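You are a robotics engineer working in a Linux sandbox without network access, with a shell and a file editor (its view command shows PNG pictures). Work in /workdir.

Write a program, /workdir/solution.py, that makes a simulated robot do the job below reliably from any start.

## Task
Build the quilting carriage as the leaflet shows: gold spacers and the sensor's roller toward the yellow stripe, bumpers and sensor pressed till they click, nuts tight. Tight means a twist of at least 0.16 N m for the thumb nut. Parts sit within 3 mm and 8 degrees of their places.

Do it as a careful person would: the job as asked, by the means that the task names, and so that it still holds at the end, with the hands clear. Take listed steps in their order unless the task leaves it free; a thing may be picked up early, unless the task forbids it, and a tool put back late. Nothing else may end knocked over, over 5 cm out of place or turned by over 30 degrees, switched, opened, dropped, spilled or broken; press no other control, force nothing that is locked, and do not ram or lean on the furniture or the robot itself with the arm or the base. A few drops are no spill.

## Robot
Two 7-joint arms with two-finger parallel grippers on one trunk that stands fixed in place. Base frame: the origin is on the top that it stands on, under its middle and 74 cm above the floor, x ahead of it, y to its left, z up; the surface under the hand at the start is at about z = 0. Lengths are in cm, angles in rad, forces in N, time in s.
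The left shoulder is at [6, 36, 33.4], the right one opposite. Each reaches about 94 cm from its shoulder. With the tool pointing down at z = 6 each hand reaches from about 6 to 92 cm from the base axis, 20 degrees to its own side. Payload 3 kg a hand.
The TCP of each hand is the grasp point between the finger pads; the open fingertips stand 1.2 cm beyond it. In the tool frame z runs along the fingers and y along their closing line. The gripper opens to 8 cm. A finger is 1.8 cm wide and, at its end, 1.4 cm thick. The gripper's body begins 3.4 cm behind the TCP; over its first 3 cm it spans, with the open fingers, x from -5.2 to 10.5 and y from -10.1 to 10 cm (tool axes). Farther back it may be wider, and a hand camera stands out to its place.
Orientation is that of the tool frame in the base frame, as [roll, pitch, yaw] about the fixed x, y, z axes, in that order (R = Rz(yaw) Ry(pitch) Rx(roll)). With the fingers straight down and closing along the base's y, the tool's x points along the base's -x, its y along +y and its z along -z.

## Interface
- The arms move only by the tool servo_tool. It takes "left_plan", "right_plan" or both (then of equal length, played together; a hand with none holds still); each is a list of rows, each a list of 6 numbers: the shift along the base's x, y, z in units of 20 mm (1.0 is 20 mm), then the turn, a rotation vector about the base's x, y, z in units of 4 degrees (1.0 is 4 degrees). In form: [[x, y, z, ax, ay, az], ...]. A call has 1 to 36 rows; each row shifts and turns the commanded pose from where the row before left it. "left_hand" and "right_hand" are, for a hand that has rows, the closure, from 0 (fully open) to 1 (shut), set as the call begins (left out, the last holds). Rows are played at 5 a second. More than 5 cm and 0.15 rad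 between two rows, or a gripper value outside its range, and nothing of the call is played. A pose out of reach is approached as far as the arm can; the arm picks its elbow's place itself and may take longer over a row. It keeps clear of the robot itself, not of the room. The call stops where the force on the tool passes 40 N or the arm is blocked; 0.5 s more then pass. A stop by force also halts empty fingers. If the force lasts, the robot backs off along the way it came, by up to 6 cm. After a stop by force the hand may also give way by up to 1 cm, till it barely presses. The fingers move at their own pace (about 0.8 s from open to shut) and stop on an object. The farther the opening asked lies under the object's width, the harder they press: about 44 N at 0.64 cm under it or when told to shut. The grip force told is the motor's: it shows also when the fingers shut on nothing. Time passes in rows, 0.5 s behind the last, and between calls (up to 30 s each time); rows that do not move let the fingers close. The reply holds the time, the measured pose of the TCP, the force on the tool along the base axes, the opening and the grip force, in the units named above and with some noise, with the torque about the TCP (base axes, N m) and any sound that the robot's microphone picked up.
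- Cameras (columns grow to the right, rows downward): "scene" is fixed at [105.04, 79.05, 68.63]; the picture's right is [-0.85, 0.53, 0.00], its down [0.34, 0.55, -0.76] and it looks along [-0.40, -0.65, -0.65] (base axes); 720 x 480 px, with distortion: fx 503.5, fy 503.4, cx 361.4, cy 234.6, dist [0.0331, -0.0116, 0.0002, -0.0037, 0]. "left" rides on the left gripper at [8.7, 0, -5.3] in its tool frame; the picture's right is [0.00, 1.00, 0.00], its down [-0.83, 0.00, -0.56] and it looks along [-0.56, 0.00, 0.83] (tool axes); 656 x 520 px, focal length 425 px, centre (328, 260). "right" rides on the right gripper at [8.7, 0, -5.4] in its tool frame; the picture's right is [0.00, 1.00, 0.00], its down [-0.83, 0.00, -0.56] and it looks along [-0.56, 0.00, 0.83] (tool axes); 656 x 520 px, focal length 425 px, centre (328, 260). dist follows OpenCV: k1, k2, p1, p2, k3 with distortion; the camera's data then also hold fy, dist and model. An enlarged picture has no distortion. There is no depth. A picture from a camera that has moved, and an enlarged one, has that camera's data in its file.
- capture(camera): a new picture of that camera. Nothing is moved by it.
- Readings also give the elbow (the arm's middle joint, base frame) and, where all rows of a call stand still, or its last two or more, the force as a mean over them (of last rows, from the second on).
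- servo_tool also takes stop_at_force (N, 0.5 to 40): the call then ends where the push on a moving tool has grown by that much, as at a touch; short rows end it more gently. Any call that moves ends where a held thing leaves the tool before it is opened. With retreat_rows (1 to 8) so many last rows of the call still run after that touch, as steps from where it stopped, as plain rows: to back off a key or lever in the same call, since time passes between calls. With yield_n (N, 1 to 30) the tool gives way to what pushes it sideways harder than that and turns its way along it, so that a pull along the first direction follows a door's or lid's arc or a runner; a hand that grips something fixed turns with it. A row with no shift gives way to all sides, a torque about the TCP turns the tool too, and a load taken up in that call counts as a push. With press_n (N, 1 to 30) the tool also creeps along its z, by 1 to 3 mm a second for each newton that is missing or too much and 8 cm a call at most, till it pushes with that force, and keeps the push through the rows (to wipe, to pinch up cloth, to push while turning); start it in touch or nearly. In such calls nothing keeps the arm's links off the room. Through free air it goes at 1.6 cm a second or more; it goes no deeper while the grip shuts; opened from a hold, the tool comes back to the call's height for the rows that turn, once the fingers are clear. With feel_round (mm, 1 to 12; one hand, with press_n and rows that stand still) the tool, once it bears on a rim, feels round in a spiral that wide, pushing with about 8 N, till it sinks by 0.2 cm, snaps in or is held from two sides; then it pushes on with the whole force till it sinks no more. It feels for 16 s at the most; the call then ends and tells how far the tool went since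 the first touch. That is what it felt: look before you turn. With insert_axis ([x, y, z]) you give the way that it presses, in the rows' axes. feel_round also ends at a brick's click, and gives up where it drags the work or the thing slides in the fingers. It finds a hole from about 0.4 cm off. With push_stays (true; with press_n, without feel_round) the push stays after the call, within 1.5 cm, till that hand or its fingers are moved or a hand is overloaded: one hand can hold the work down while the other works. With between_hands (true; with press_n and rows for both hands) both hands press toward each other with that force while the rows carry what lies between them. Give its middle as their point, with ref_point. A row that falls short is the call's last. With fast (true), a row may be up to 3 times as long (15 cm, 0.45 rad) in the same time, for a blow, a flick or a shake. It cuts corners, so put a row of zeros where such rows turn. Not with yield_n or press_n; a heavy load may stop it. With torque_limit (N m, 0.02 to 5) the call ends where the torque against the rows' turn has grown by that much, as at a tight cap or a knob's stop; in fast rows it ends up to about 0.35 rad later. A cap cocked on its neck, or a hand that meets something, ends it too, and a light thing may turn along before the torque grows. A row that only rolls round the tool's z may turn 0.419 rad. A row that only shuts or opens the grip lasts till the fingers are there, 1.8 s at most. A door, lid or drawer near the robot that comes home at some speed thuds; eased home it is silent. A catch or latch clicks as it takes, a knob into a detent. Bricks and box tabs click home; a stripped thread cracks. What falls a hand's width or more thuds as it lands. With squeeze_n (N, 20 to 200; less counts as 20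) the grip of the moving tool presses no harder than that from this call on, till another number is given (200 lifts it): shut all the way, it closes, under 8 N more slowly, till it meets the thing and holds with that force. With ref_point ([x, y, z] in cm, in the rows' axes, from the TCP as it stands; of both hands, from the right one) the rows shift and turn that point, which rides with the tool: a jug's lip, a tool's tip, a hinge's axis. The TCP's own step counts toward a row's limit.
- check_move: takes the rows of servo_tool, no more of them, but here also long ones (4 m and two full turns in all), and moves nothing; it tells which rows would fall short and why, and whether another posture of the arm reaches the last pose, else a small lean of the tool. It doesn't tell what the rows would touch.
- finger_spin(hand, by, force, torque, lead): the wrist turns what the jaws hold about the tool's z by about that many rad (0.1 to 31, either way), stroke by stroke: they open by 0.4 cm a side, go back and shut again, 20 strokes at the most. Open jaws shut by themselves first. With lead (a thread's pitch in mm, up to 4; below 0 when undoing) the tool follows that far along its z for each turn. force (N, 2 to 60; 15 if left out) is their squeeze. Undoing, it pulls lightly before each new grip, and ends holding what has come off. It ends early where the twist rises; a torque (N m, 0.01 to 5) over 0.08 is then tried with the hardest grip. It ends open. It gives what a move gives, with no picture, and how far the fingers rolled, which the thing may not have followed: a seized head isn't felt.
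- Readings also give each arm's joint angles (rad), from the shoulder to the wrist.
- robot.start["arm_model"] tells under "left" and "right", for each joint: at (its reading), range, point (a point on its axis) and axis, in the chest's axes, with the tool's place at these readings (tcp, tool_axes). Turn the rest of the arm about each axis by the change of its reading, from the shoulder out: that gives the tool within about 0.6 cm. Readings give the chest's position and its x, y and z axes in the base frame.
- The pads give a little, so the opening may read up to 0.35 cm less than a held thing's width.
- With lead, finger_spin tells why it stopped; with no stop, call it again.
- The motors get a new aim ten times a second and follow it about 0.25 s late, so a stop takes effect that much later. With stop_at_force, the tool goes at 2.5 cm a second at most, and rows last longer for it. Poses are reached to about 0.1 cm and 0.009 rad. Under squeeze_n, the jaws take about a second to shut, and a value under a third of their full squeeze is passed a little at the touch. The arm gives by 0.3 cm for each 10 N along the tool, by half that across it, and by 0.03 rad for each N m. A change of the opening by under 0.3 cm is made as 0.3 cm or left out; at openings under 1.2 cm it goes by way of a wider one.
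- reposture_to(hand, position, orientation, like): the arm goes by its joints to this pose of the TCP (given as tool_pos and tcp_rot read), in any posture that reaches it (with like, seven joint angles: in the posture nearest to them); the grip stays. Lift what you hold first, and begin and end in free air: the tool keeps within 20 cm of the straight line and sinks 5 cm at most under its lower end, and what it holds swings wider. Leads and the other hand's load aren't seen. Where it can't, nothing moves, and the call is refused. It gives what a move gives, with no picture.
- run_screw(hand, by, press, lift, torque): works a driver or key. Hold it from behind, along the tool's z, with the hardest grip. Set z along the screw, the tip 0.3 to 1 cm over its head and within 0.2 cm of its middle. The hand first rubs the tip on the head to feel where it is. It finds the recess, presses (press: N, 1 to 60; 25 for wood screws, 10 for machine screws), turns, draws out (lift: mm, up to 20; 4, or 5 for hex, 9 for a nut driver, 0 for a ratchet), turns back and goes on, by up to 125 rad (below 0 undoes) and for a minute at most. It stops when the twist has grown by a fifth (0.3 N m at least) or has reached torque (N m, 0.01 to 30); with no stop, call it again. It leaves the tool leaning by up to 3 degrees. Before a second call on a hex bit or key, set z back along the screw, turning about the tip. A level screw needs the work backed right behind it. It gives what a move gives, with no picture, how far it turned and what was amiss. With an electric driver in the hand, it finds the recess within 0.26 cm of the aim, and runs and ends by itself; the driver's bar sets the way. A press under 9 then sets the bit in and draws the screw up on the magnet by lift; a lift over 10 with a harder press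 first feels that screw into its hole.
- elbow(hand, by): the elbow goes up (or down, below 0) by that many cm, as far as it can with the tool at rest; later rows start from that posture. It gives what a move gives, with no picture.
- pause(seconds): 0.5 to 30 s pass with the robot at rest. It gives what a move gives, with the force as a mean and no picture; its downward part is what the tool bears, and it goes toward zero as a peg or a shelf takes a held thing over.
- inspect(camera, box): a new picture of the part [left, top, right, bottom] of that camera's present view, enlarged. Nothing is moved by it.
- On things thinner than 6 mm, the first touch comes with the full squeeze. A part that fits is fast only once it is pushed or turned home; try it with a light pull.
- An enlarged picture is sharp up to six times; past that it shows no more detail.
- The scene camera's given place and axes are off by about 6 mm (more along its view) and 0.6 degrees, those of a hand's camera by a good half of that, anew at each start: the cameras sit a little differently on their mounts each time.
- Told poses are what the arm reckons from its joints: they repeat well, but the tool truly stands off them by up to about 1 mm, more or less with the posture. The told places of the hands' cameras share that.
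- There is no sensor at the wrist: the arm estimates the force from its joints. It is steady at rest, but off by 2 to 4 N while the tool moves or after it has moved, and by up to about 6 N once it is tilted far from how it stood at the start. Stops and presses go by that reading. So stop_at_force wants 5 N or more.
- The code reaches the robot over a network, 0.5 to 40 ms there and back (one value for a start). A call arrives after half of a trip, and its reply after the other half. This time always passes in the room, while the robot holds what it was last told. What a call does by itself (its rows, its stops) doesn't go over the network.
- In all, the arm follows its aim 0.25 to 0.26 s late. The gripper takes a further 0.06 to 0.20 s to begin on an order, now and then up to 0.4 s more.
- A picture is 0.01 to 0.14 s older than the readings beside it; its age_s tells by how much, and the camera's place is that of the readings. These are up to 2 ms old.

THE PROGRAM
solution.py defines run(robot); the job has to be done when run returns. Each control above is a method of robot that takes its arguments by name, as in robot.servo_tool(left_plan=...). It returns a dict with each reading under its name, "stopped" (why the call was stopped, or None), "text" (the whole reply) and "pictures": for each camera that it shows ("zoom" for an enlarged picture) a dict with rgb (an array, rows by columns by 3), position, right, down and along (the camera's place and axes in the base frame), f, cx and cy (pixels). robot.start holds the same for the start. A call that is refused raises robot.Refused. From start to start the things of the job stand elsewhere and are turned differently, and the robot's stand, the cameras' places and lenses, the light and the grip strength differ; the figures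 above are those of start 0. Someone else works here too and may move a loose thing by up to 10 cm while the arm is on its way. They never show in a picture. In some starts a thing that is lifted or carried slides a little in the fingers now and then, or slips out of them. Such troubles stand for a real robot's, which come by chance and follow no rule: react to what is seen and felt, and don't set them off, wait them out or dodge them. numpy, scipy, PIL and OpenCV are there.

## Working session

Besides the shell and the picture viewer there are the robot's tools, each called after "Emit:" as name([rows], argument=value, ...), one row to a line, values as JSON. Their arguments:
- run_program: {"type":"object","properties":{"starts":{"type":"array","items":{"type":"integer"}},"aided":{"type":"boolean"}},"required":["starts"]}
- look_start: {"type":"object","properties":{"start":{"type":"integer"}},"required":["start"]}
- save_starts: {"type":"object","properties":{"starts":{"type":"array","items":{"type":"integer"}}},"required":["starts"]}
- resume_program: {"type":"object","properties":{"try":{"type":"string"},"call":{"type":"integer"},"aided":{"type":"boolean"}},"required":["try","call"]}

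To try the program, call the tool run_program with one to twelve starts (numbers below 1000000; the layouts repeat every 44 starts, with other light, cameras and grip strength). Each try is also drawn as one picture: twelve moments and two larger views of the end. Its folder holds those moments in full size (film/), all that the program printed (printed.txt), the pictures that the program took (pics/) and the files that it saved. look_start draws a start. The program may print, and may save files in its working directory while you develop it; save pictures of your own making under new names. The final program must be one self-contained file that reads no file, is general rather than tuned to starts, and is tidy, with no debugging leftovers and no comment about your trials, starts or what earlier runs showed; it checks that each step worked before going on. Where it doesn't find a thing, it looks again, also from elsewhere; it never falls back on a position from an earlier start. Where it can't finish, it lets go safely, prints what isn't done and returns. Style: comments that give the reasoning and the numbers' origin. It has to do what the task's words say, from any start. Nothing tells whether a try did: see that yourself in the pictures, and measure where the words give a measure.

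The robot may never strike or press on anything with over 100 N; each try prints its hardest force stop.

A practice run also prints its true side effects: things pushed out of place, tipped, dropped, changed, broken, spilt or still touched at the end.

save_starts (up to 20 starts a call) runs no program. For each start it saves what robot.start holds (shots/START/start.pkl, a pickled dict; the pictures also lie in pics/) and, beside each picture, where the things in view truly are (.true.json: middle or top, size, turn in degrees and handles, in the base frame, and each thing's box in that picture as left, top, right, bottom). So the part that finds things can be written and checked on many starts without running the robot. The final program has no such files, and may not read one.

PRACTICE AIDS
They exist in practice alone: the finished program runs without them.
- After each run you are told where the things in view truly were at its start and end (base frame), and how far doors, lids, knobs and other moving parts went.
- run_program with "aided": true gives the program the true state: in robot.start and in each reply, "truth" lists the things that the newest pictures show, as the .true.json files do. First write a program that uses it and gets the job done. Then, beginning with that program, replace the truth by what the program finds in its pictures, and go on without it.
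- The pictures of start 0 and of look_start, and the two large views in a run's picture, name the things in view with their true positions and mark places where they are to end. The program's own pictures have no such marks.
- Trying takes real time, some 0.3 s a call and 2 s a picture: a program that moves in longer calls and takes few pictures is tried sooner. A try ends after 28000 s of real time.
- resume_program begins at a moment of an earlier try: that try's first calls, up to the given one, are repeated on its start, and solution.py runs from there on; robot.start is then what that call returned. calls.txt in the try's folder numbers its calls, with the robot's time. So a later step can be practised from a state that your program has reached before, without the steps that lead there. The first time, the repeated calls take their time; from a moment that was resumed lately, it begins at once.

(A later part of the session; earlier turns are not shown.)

View /workdir/pics/leaf.png

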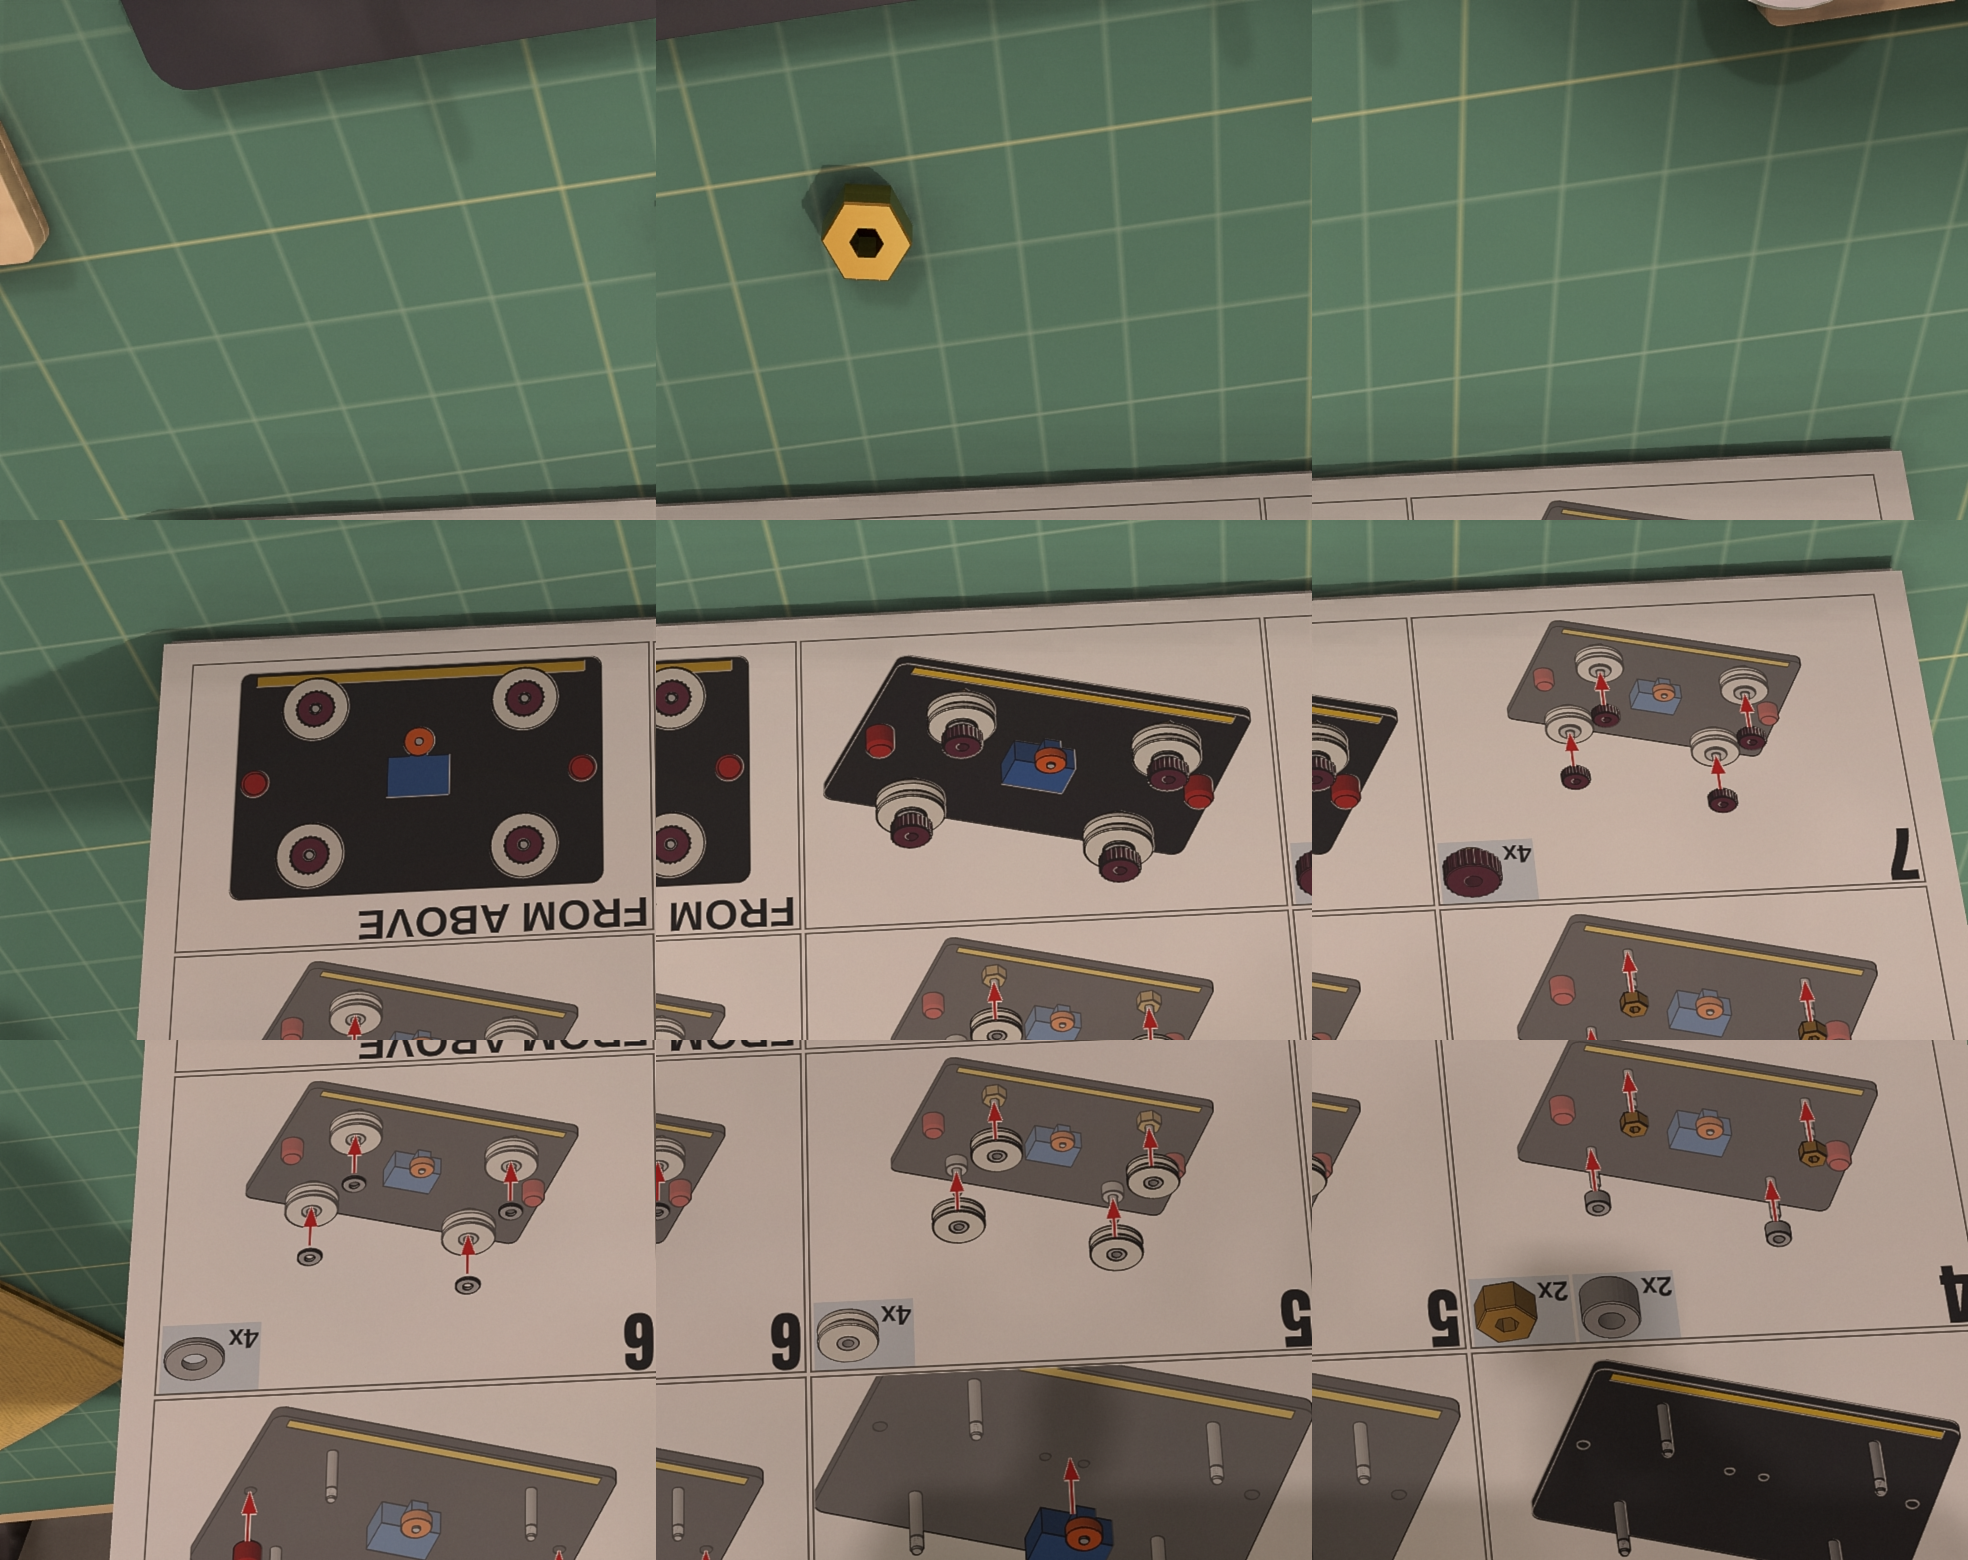

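View /workdir/runs/006_start0/pics/006_right.png

```text
The path /workdir/runs/006_start0/pics/006_right.png does not exist. Please provide a valid path.
```

```bash
cd /workdir; python3 -c "
from PIL import Image
im=Image.open('runs/006_start0/pics/007_right.png').rotate(180).crop((60,0,600,400)).resize((1080,800),Image.LANCZOS); im.save('pics/leaf2.png')
M=Image.new('RGB',(4*480,4*360))
for i in range(16):
    M.paste(Image.open(f'shots/{i+2}/pics/000_scene.png').crop((160,100,640,460)),((i%4)*480,(i//4)*360))
M.save('pics/m.png')
"
python3 - <<'EOF'
import json,glob,collections
import numpy as np
A=collections.defaultdict(list)
for s in range(46):
    T={}
    for c in ['scene','left','right']:
        for t in json.load(open(f'shots/{s}/pics/000_{c}.true.json'))['things']:
            T[(t['name'],tuple(t['centre']))]=t
    for t in T.values(): A[t['name']].append((s,t))
for k,v in A.items():
    C=np.array([t['centre'] for s,t in v])
    print(k,len(v),C.min(0),C.max(0),set(tuple(t['size']) for s,t in v),collections.Counter((t['tilt'],t['centre'][2]) for s,t in v))
print([(s,t['centre'][:2],t['yaw']) for s,t in A['carriage plate']])
print([(s,t['centre'][:2],t['yaw']) for s,t in A['stitch sensor']])
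EOF
```

```text
carriage plate 46 [41.9 -1.8  2.5] [58.  16.8  2.5] {(26.0, 17.0, 5.1)} Counter({(0, 2.5): 46})
hexagonal spacer 92 [  9.7 -32.2   0.6] [74.8 25.8  1.4] {(2.0, 2.3, 1.2)} Counter({(0, 0.6): 67, (0, 1.4): 21, (35, 1.1): 1, (37, 1.1): 1, (37, 1.2): 1, (48, 1.1): 1})
steel washer 184 [47.4  7.1  2.2] [64.4 34.5  2.2] {(2.2, 2.2, 0.3)} Counter({(0, 2.2): 184})
grooved wheel 183 [ 14.1 -43.3   0.8] [73.6 16.6  1.6] {(4.8, 4.8, 1.6)} Counter({(0, 0.8): 83, (0, 1.6): 78, (13, 1.3): 5, (12, 1.3): 4, (14, 1.3): 3, (14, 1.4): 2, (20, 1.6): 2, (11, 1.2): 2, (15, 1.4): 1, (18, 1.5): 1, (17, 1.5): 1, (16, 1.4): 1})
round spacer 92 [ 27.  -34.    0.6] [74.9 23.5  1.4] {(2.0, 2.0, 1.2)} Counter({(0, 0.6): 63, (0, 1.4): 23, (90, 0.9): 4, (35, 1.0): 1, (34, 1.0): 1})
thumb nut 93 [41.1 15.2  0.8] [72.  57.3  2. ] {(2.7, 2.7, 1.6)} Counter({(0, 2.0): 53, (0, 0.8): 34, (25, 1.1): 1, (56, 1.3): 1, (90, 1.3): 1, (22, 1.0): 1, (56, 1.2): 1, (43, 1.1): 1})
stitch sensor 46 [50.9 25.7  2.2] [62.4 47.3  2.2] {(4.4, 5.2, 3.4)} Counter({(0, 2.2): 46})
[(0, [56.0, 14.0], 90.0), (1, [55.7, 15.3], 88.0), (2, [56.1, 13.8], 89.0), (3, [57.6, 15.5], 94.0), (4, [57.1, 13.1], 88.0), (5, [56.1, 15.7], 87.0), (6, [56.7, 12.4], 92.0), (7, [56.0, 14.0], 90.0), (8, [57.5, 12.9], 85.0), (9, [57.5, 12.1], 91.0), (10, [56.7, 15.8], 87.0), (11, [56.0, 14.0], 90.0), (12, [57.0, 13.0], 87.0), (13, [55.5, 13.9], 95.0), (14, [56.0, 14.0], 90.0), (15, [56.0, 14.0], 90.0), (16, [41.9, -1.8], 50.0), (17, [56.7, 12.4], 92.0), (18, [56.0, 14.0], 90.0), (19, [58.0, 16.6], 91.0), (20, [56.0, 14.0], 90.0), (21, [55.7, 14.7], 92.0), (22, [57.8, 16.8], 90.0), (23, [57.4, 12.8], 87.0), (24, [57.2, 12.4], 83.0), (25, [55.9, 15.0], 90.0), (26, [57.5, 14.8], 90.0), (27, [56.6, 12.5], 87.0), (28, [56.0, 14.0], 90.0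), (29, [55.7, 12.6], 89.0), (30, [57.8, 15.6], 91.0), (31, [55.2, 12.1], 91.0), (32, [56.0, 14.0], 90.0), (33, [57.9, 16.5], 88.0), (34, [56.7, 15.2], 89.0), (35, [56.8, 15.6], 97.0), (36, [56.1, 14.9], 92.0), (37, [55.5, 14.2], 93.0), (38, [55.5, 13.5], 89.0), (39, [57.2, 15.5], 94.0), (40, [55.2, 15.6], 91.0), (41, [56.0, 14.0], 90.0), (42, [44.5, -1.3], 37.0), (43, [56.0, 14.6], 98.0), (44, [56.0, 14.0], 90.0), (45, [55.7, 15.3], 88.0)]
[(0, [51.3, 47.1], 87.0), (1, [50.9, 47.3], 90.0), (2, [50.9, 47.3], 90.0), (3, [50.9, 47.3], 90.0), (4, [50.9, 47.3], 90.0), (5, [50.9, 47.3], 90.0), (6, [50.9, 47.3], 90.0), (7, [50.9, 47.3], 90.0), (8, [50.9, 47.3], 90.0), (9, [50.9, 47.3], 90.0), (10, [50.9, 47.3], 90.0), (11, [50.9, 47.3], 90.0), (12, [50.9, 47.3], 90.0), (13, [50.9, 47.3], 90.0), (14, [50.9, 47.3], 90.0), (15, [50.9, 47.3], 90.0), (16, [62.4, 25.7], 45.0), (17, [50.9, 47.3], 90.0), (18, [50.9, 47.3], 90.0), (19, [50.9, 47.3], 90.0), (20, [50.9, 47.3], 90.0), (21, [50.9, 47.3], 90.0), (22, [50.9, 47.3], 90.0), (23, [50.9, 47.3], 90.0), (24, [50.9, 47.3], 90.0), (25, [50.9, 47.3], 90.0), (26, [50.9, 47.3], 90.0), (27, [50.9, 47.3], 90.0), (28, [50.9, 47.3], 90.0), (29, [50.9, 47.3], 90.0), (30, [50.9, 47.3], 90.0), (31, [50.9, 47.3], 90.0), (32, [50.9, 47.3], 90.0), (33, [50.9, 47.3], 90.0), (34, [50.9, 47.3], 90.0), (35, [50.9, 47.3], 90.0), (36, [50.9, 47.3], 90.0), (37, [50.9, 47.3], 90.0), (38, [50.9, 47.3], 90.0), (39, [50.9, 47.3], 90.0), (40, [50.9, 47.3], 90.0), (41, [50.9, 47.3], 90.0), (42, [62.4, 25.7], 45.0), (43, [50.9, 47.3], 90.0), (44, [51.3, 47.1], 87.0), (45, [50.9, 47.3], 90.0)]
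```

View /workdir/pics/leaf2.png

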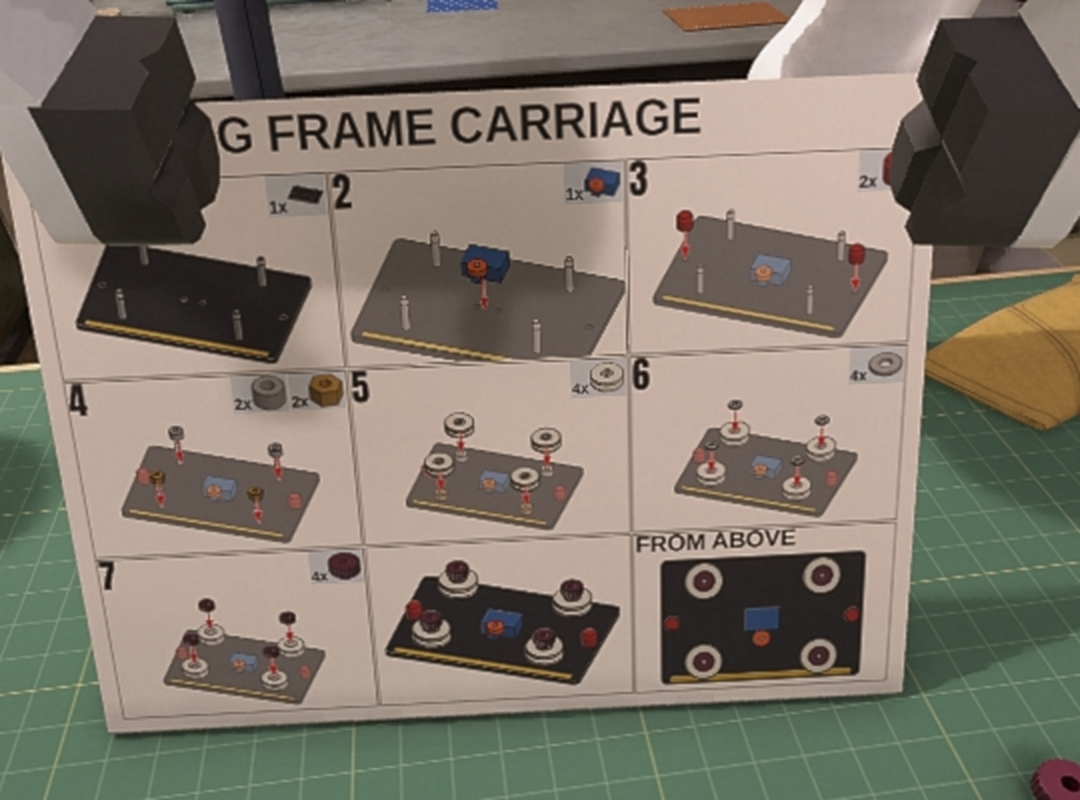

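View /workdir/pics/m.png

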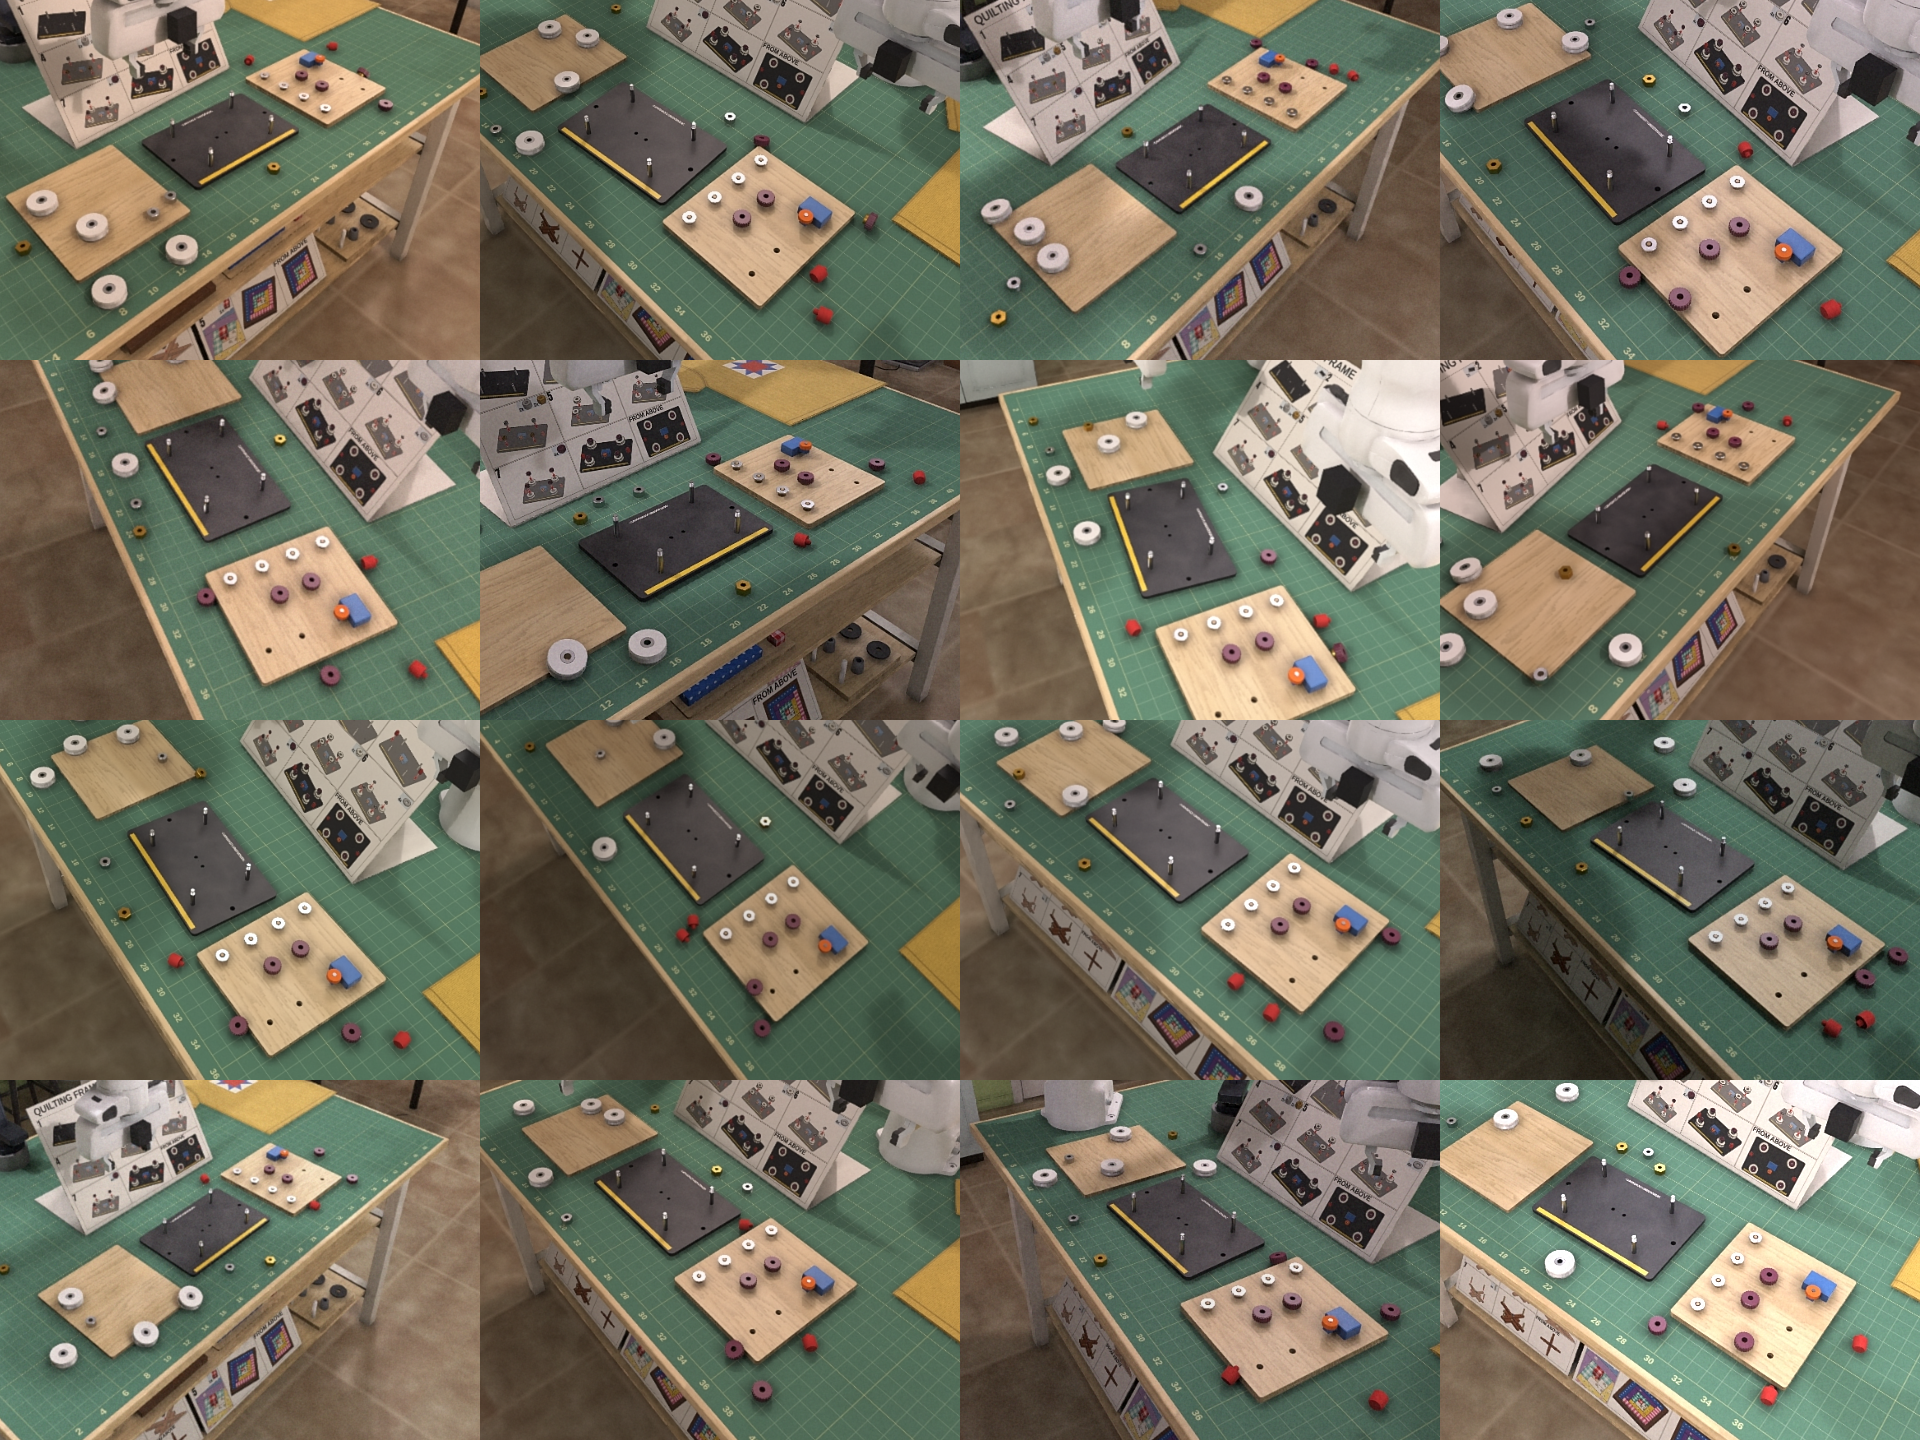

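```bash
cd /workdir; python3 -c "
from PIL import Image,ImageDraw
for k,ss in enumerate([list(range(18,31))+[16,0,1],range(31,44)]):
  M=Image.new('RGB',(4*500,4*360))
  for i,s in enumerate(ss):
    im=Image.open(f'shots/{s}/pics/000_scene.png').crop((150,100,650,460)); ImageDraw.Draw(im).text((3,3),str(s),fill='yellow')
    M.paste(im,((i%4)*500,(i//4)*360))
  M.save(f'pics/m{k}.png')
"

```

```text
(no output)
```

View /workdir/pics/m0.png

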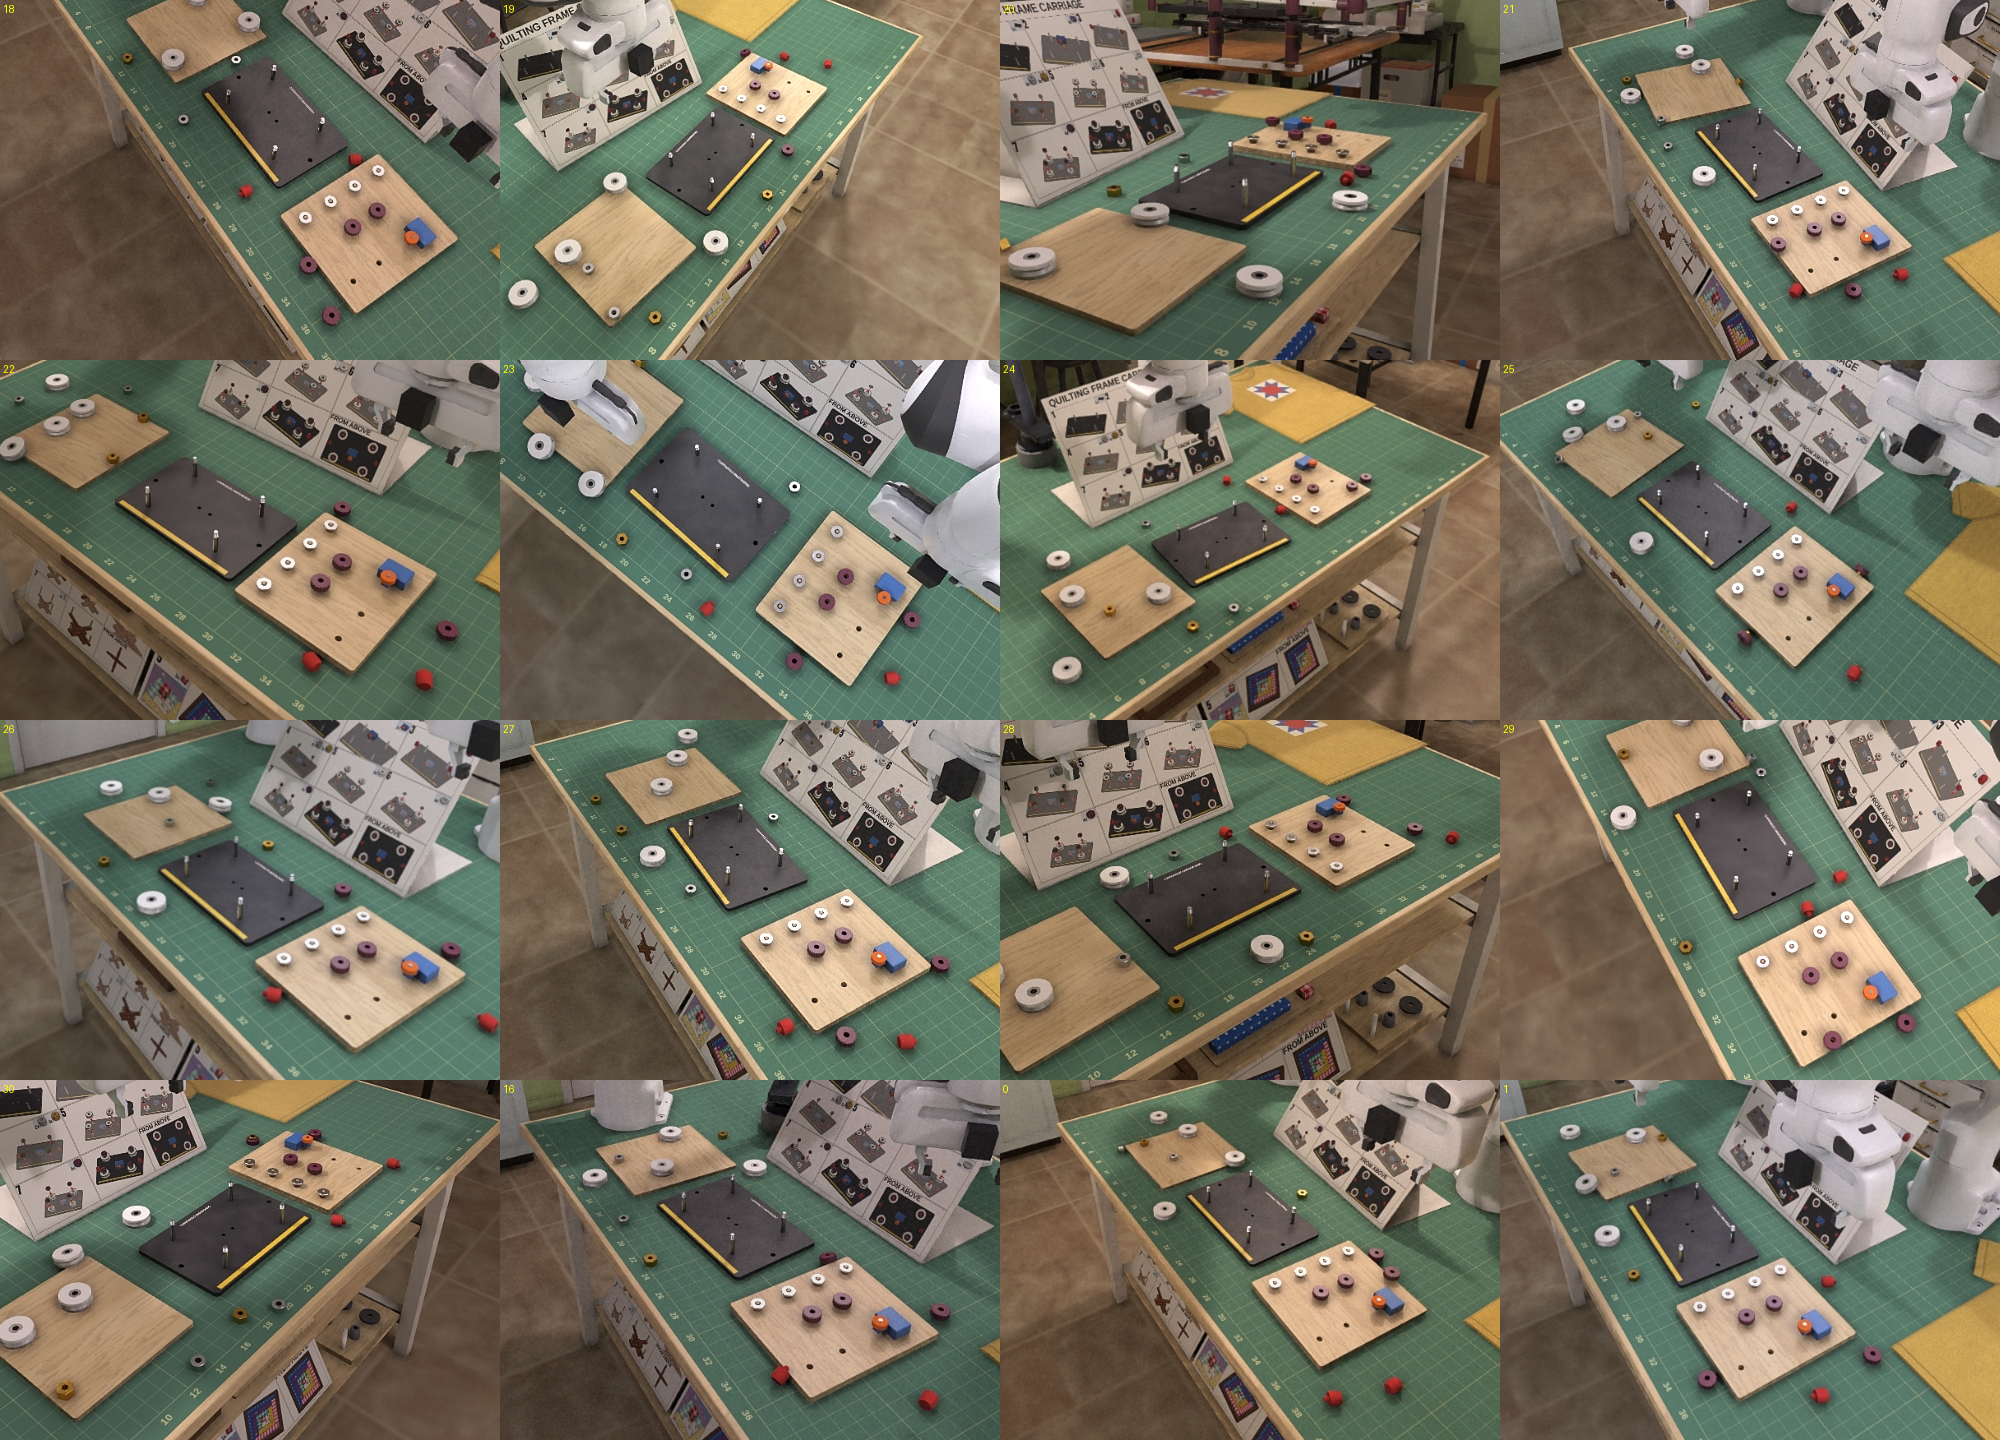

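View /workdir/pics/m1.png

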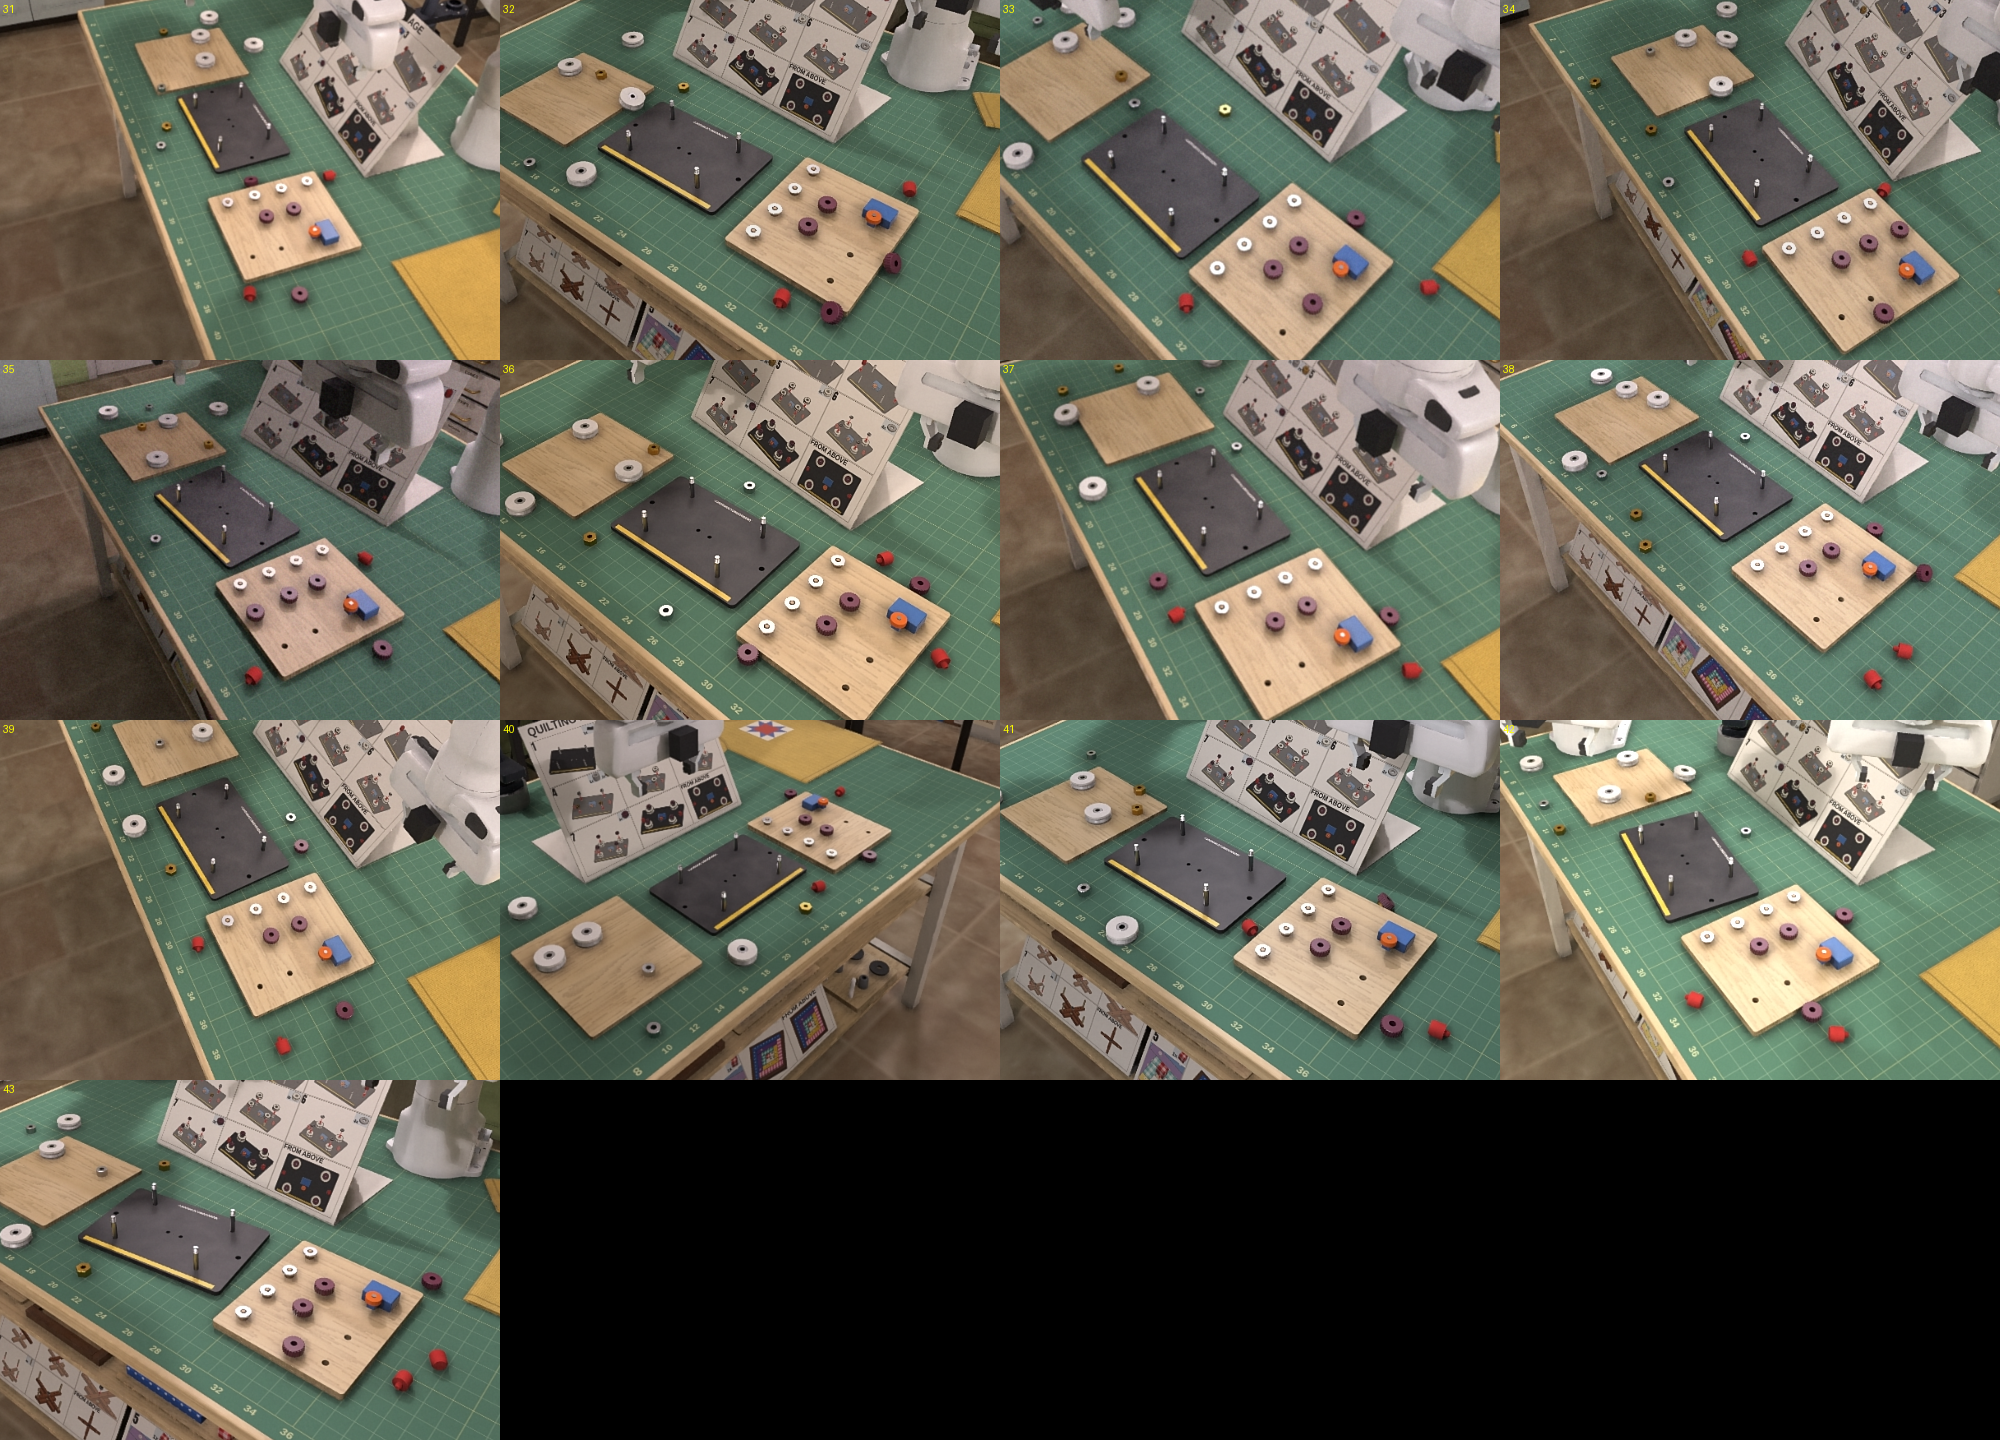

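```bash
cd /workdir; python3 - <<'EOF'
import pickle,numpy as np
from scipy.spatial.transform import Rotation as Rot
for s in list(range(0,44,3))+[16,42]:
    d=pickle.load(open(f'shots/{s}/start.pkl','rb'))
    out=[s,d['chest position']]
    for h in ['left','right']:
        R=Rot.from_euler('xyz',d[h+'_tcp_rot']).as_matrix(); p=np.array(d[h+'_tool_pos']); c=d['pictures'][h]
        out+=[np.round(p),np.round(d[h+'_tcp_rot'][2],2),np.round(R.T@(c['position']-p),2),np.round(R.T@c['along'],3),c['f'],c['rgb'].shape[:2],'dist' in c]
    print(*out)
EOF
cat > solution.py <<'EOF'
import numpy as np, pickle
from scipy.spatial.transform import Rotation as Rot
def pose(r,h):
    return np.array(r[h+'_tool_pos']), Rot.from_euler('xyz', r[h+'_tcp_rot'])
def go(robot,r,h,p,R,**k):
    p0,R0=pose(r,h)
    d=np.array(p)-p0; w=(R*R0.inv()).as_rotvec()
    n=int(max(1,np.ceil(np.linalg.norm(d)/3),np.ceil(np.linalg.norm(w)/0.12)))
    row=list(d/n/2)+list(np.degrees(w)/n/4)
    r=robot.servo_tool(**{h+'_plan':[row]*n},**k)
    p1,R1=pose(r,h)
    print(h,n,np.round(p1-p,2),np.round((R1*R.inv()).as_rotvec(),3),r['stopped'],r['time_s'])
    return r
DOWN=Rot.from_euler('xyz',[np.pi,0,np.pi])
def zoom(robot,h,P,half):
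    c=robot.capture(camera=h)['pictures'][h]
    d=np.array(P)-c['position']; z=d@c['along']; u=c['cx']+c['f']*(d@c['right'])/z; v=c['cy']+c['f']*(d@c['down'])/z
    s=half*c['f']/z
    robot.inspect(camera=h,box=[int(u-s*1.26),int(v-s),int(u+s*1.26),int(v+s)])
def look(robot,r,h,P,yaw,half,dist=20):
    R=Rot.from_euler('z',yaw)*DOWN
    p=np.array(P)-R.apply(np.array([8.7,0,-5.3])+dist*np.array([-.56,0,.83]))
    r=go(robot,r,h,p,R)
    zoom(robot,h,P,half)
    return r
def run(robot):
    r=robot.start
    r=look(robot,r,'left',[51.3,47.1,2.2],0,4)
    r=look(robot,r,'left',[51.3,47.1,2.2],1.5,4)
    r=look(robot,r,'left',[51.3,47.1,2.2],2.7,4)
    r=look(robot,r,'left',[61.5,57.5,1],1.5,3)
    r=look(robot,r,'left',[61.5,57.5,1],0,3)
    r=look(robot,r,'left',[63,47,1],0,4)
    r=look(robot,r,'left',[58.6,33.9,2],0,2.5)
    r=look(robot,r,'left',[58.9,39.7,2],0,2.5)
    r=look(robot,r,'left',[61.5,21.5,3],0,3)
    r=look(robot,r,'left',[56,14,1],0,3)
    for i in range(3):
        r=go(robot,r,'left',[56,20,12],DOWN)
    for i in range(3):
        r=robot.servo_tool(left_plan=[[0]*6]); print(r['left_tool_pos'],r['left_tcp_rot'])
    for i in range(6):
        r=robot.servo_tool(left_plan=[[0.01,0,0,0,0,0]]); print(r['left_tool_pos'],r['left_tcp_rot'])
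    r=go(robot,r,'left',[50,45,30],DOWN)
    r=look(robot,r,'right',[51,-21,1.6],0,3.5)
    r=look(robot,r,'right',[63,-22.1,1.6],0,2.5)
    r=look(robot,r,'right',[69.1,-23,1],0,2.5)
    r=look(robot,r,'right',[59.8,-12.5,1.4],0,2.5)
EOF
```

```text
0 [0.01, -0.0, 33.4] [54. 43. 31.] -3.14 [ 8.73  0.02 -5.3 ] [-0.562 -0.001  0.827] 424.7 (520, 656) False [52. -3. 34.] -3.14 [ 8.71  0.01 -5.4 ] [-0.563  0.     0.827] 424.7 (520, 656) False
3 [-0.01, 0.0, 33.39] [42. 50. 25.] 3.14 [ 8.6  -0.06 -5.29] [-0.565  0.001  0.825] 424.7 (520, 656) False [55. -1. 31.] -3.14 [ 8.63 -0.06 -5.36] [-0.564  0.     0.825] 424.7 (520, 656) False
6 [0.01, 0.01, 33.39] [39. 44. 30.] -3.14 [ 8.69 -0.06 -5.27] [-0.561  0.     0.828] 424.7 (520, 656) False [58. -0. 27.] 3.14 [ 8.67 -0.03 -5.39] [-0.562 -0.001  0.827] 424.7 (520, 656) False
9 [0.0, 0.02, 33.39] [50. 45. 28.] -3.14 [ 8.61  0.05 -5.3 ] [-0.561 -0.     0.828] 424.7 (520, 656) False [52.  1. 25.] -3.14 [ 8.62  0.03 -5.38] [-0.562 -0.001  0.827] 424.7 (520, 656) False
12 [0.0, -0.0, 33.39] [51. 43. 25.] -3.14 [ 8.58  0.01 -5.29] [-0.562 -0.002  0.827] 424.7 (520, 656) False [55. -1. 27.] 3.14 [ 8.63  0.   -5.35] [-0.563  0.     0.826] 424.7 (520, 656) False
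15 [-0.01, 0.01, 33.42] [48. 47. 33.] 3.14 [ 8.7  -0.07 -5.3 ] [-0.561  0.001  0.828] 424.7 (520, 656) False [68. -1. 25.] -3.14 [ 8.65 -0.01 -5.38] [-0.562  0.001  0.827] 424.7 (520, 656) False
18 [-0.01, -0.0, 33.4] [49. 46. 26.] -3.14 [ 8.61  0.   -5.26] [-0.562 -0.001  0.827] 424.7 (520, 656) False [51. -7. 25.] 3.14 [ 8.62 -0.02 -5.38] [-0.562  0.001  0.827] 424.7 (520, 656) False
21 [-0.0, -0.0, 33.41] [47. 42. 24.] -3.14 [ 8.66 -0.12 -5.28] [-0.565  0.001  0.825] 424.7 (520, 656) False [64. -6. 27.] -3.14 [ 8.66 -0.04 -5.38] [-0.564 -0.001  0.826] 424.7 (520, 656) False
24 [0.01, 0.01, 33.4] [42. 44. 34.] 3.14 [ 8.63  0.08 -5.26] [-0.562  0.001  0.827] 424.7 (520, 656) False [63. -1. 34.] -3.14 [ 8.64  0.04 -5.41] [-0.562  0.002  0.827] 424.7 (520, 656) False
27 [-0.01, -0.01, 33.39] [47. 50. 31.] -3.14 [ 8.71  0.07 -5.32] [-0.562  0.001  0.827] 424.7 (520, 656) False [60. -0. 32.] -3.14 [ 8.67  0.   -5.4 ] [-0.563  0.001  0.827] 424.7 (520, 656) False
30 [0.0, 0.01, 33.41] [52. 43. 29.] 3.14 [ 8.72  0.02 -5.3 ] [-0.562  0.     0.827] 424.7 (520, 656) False [57.  2. 30.] 3.14 [ 8.73 -0.01 -5.41] [-0.562  0.001  0.827] 424.7 (520, 656) False
33 [0.01, 0.0, 33.4] [43. 51. 35.] -3.14 [ 8.57 -0.   -5.3 ] [-0.562  0.001  0.827] 424.7 (520, 656) False [59. -1. 25.] -3.14 [ 8.58 -0.02 -5.39] [-0.561  0.002  0.828] 424.7 (520, 656) False
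36 [-0.0, 0.01, 33.4] [47. 48. 28.] 3.14 [ 8.65 -0.07 -5.28] [-0.562 -0.     0.827] 424.7 (520, 656) False [60.  2. 28.] 3.14 [ 8.65 -0.03 -5.4 ] [-0.562 -0.001  0.827] 424.7 (520, 656) False
39 [-0.01, -0.01, 33.38] [38. 46. 25.] 3.14 [ 8.76  0.01 -5.26] [-0.563  0.     0.827] 424.7 (520, 656) False [56.  6. 33.] -3.14 [ 8.62  0.02 -5.23] [-0.564 -0.002  0.826] 424.7 (520, 656) False
42 [-0.0, -0.0, 33.4] [49. 31. 26.] 3.14 [ 8.76 -0.06 -5.26] [-0.563 -0.001  0.827] 424.7 (520, 656) False [ 61. -13.  32.] -3.14 [ 8.72 -0.04 -5.41] [-0.562 -0.001  0.827] 424.7 (520, 656) False
16 [0.01, 0.01, 33.41] [55. 32. 25.] 3.14 [ 8.7  -0.06 -5.29] [-0.563 -0.001  0.827] 424.7 (520, 656) False [ 49. -16.  32.] 3.14 [ 8.69 -0.01 -5.38] [-0.563 -0.002  0.827] 424.7 (520, 656) False
42 [-0.0, -0.0, 33.4] [49. 31. 26.] 3.14 [ 8.76 -0.06 -5.26] [-0.563 -0.001  0.827] 424.7 (520, 656) False [ 61. -13.  32.] -3.14 [ 8.72 -0.04 -5.41] [-0.562 -0.001  0.827] 424.7 (520, 656) False
```

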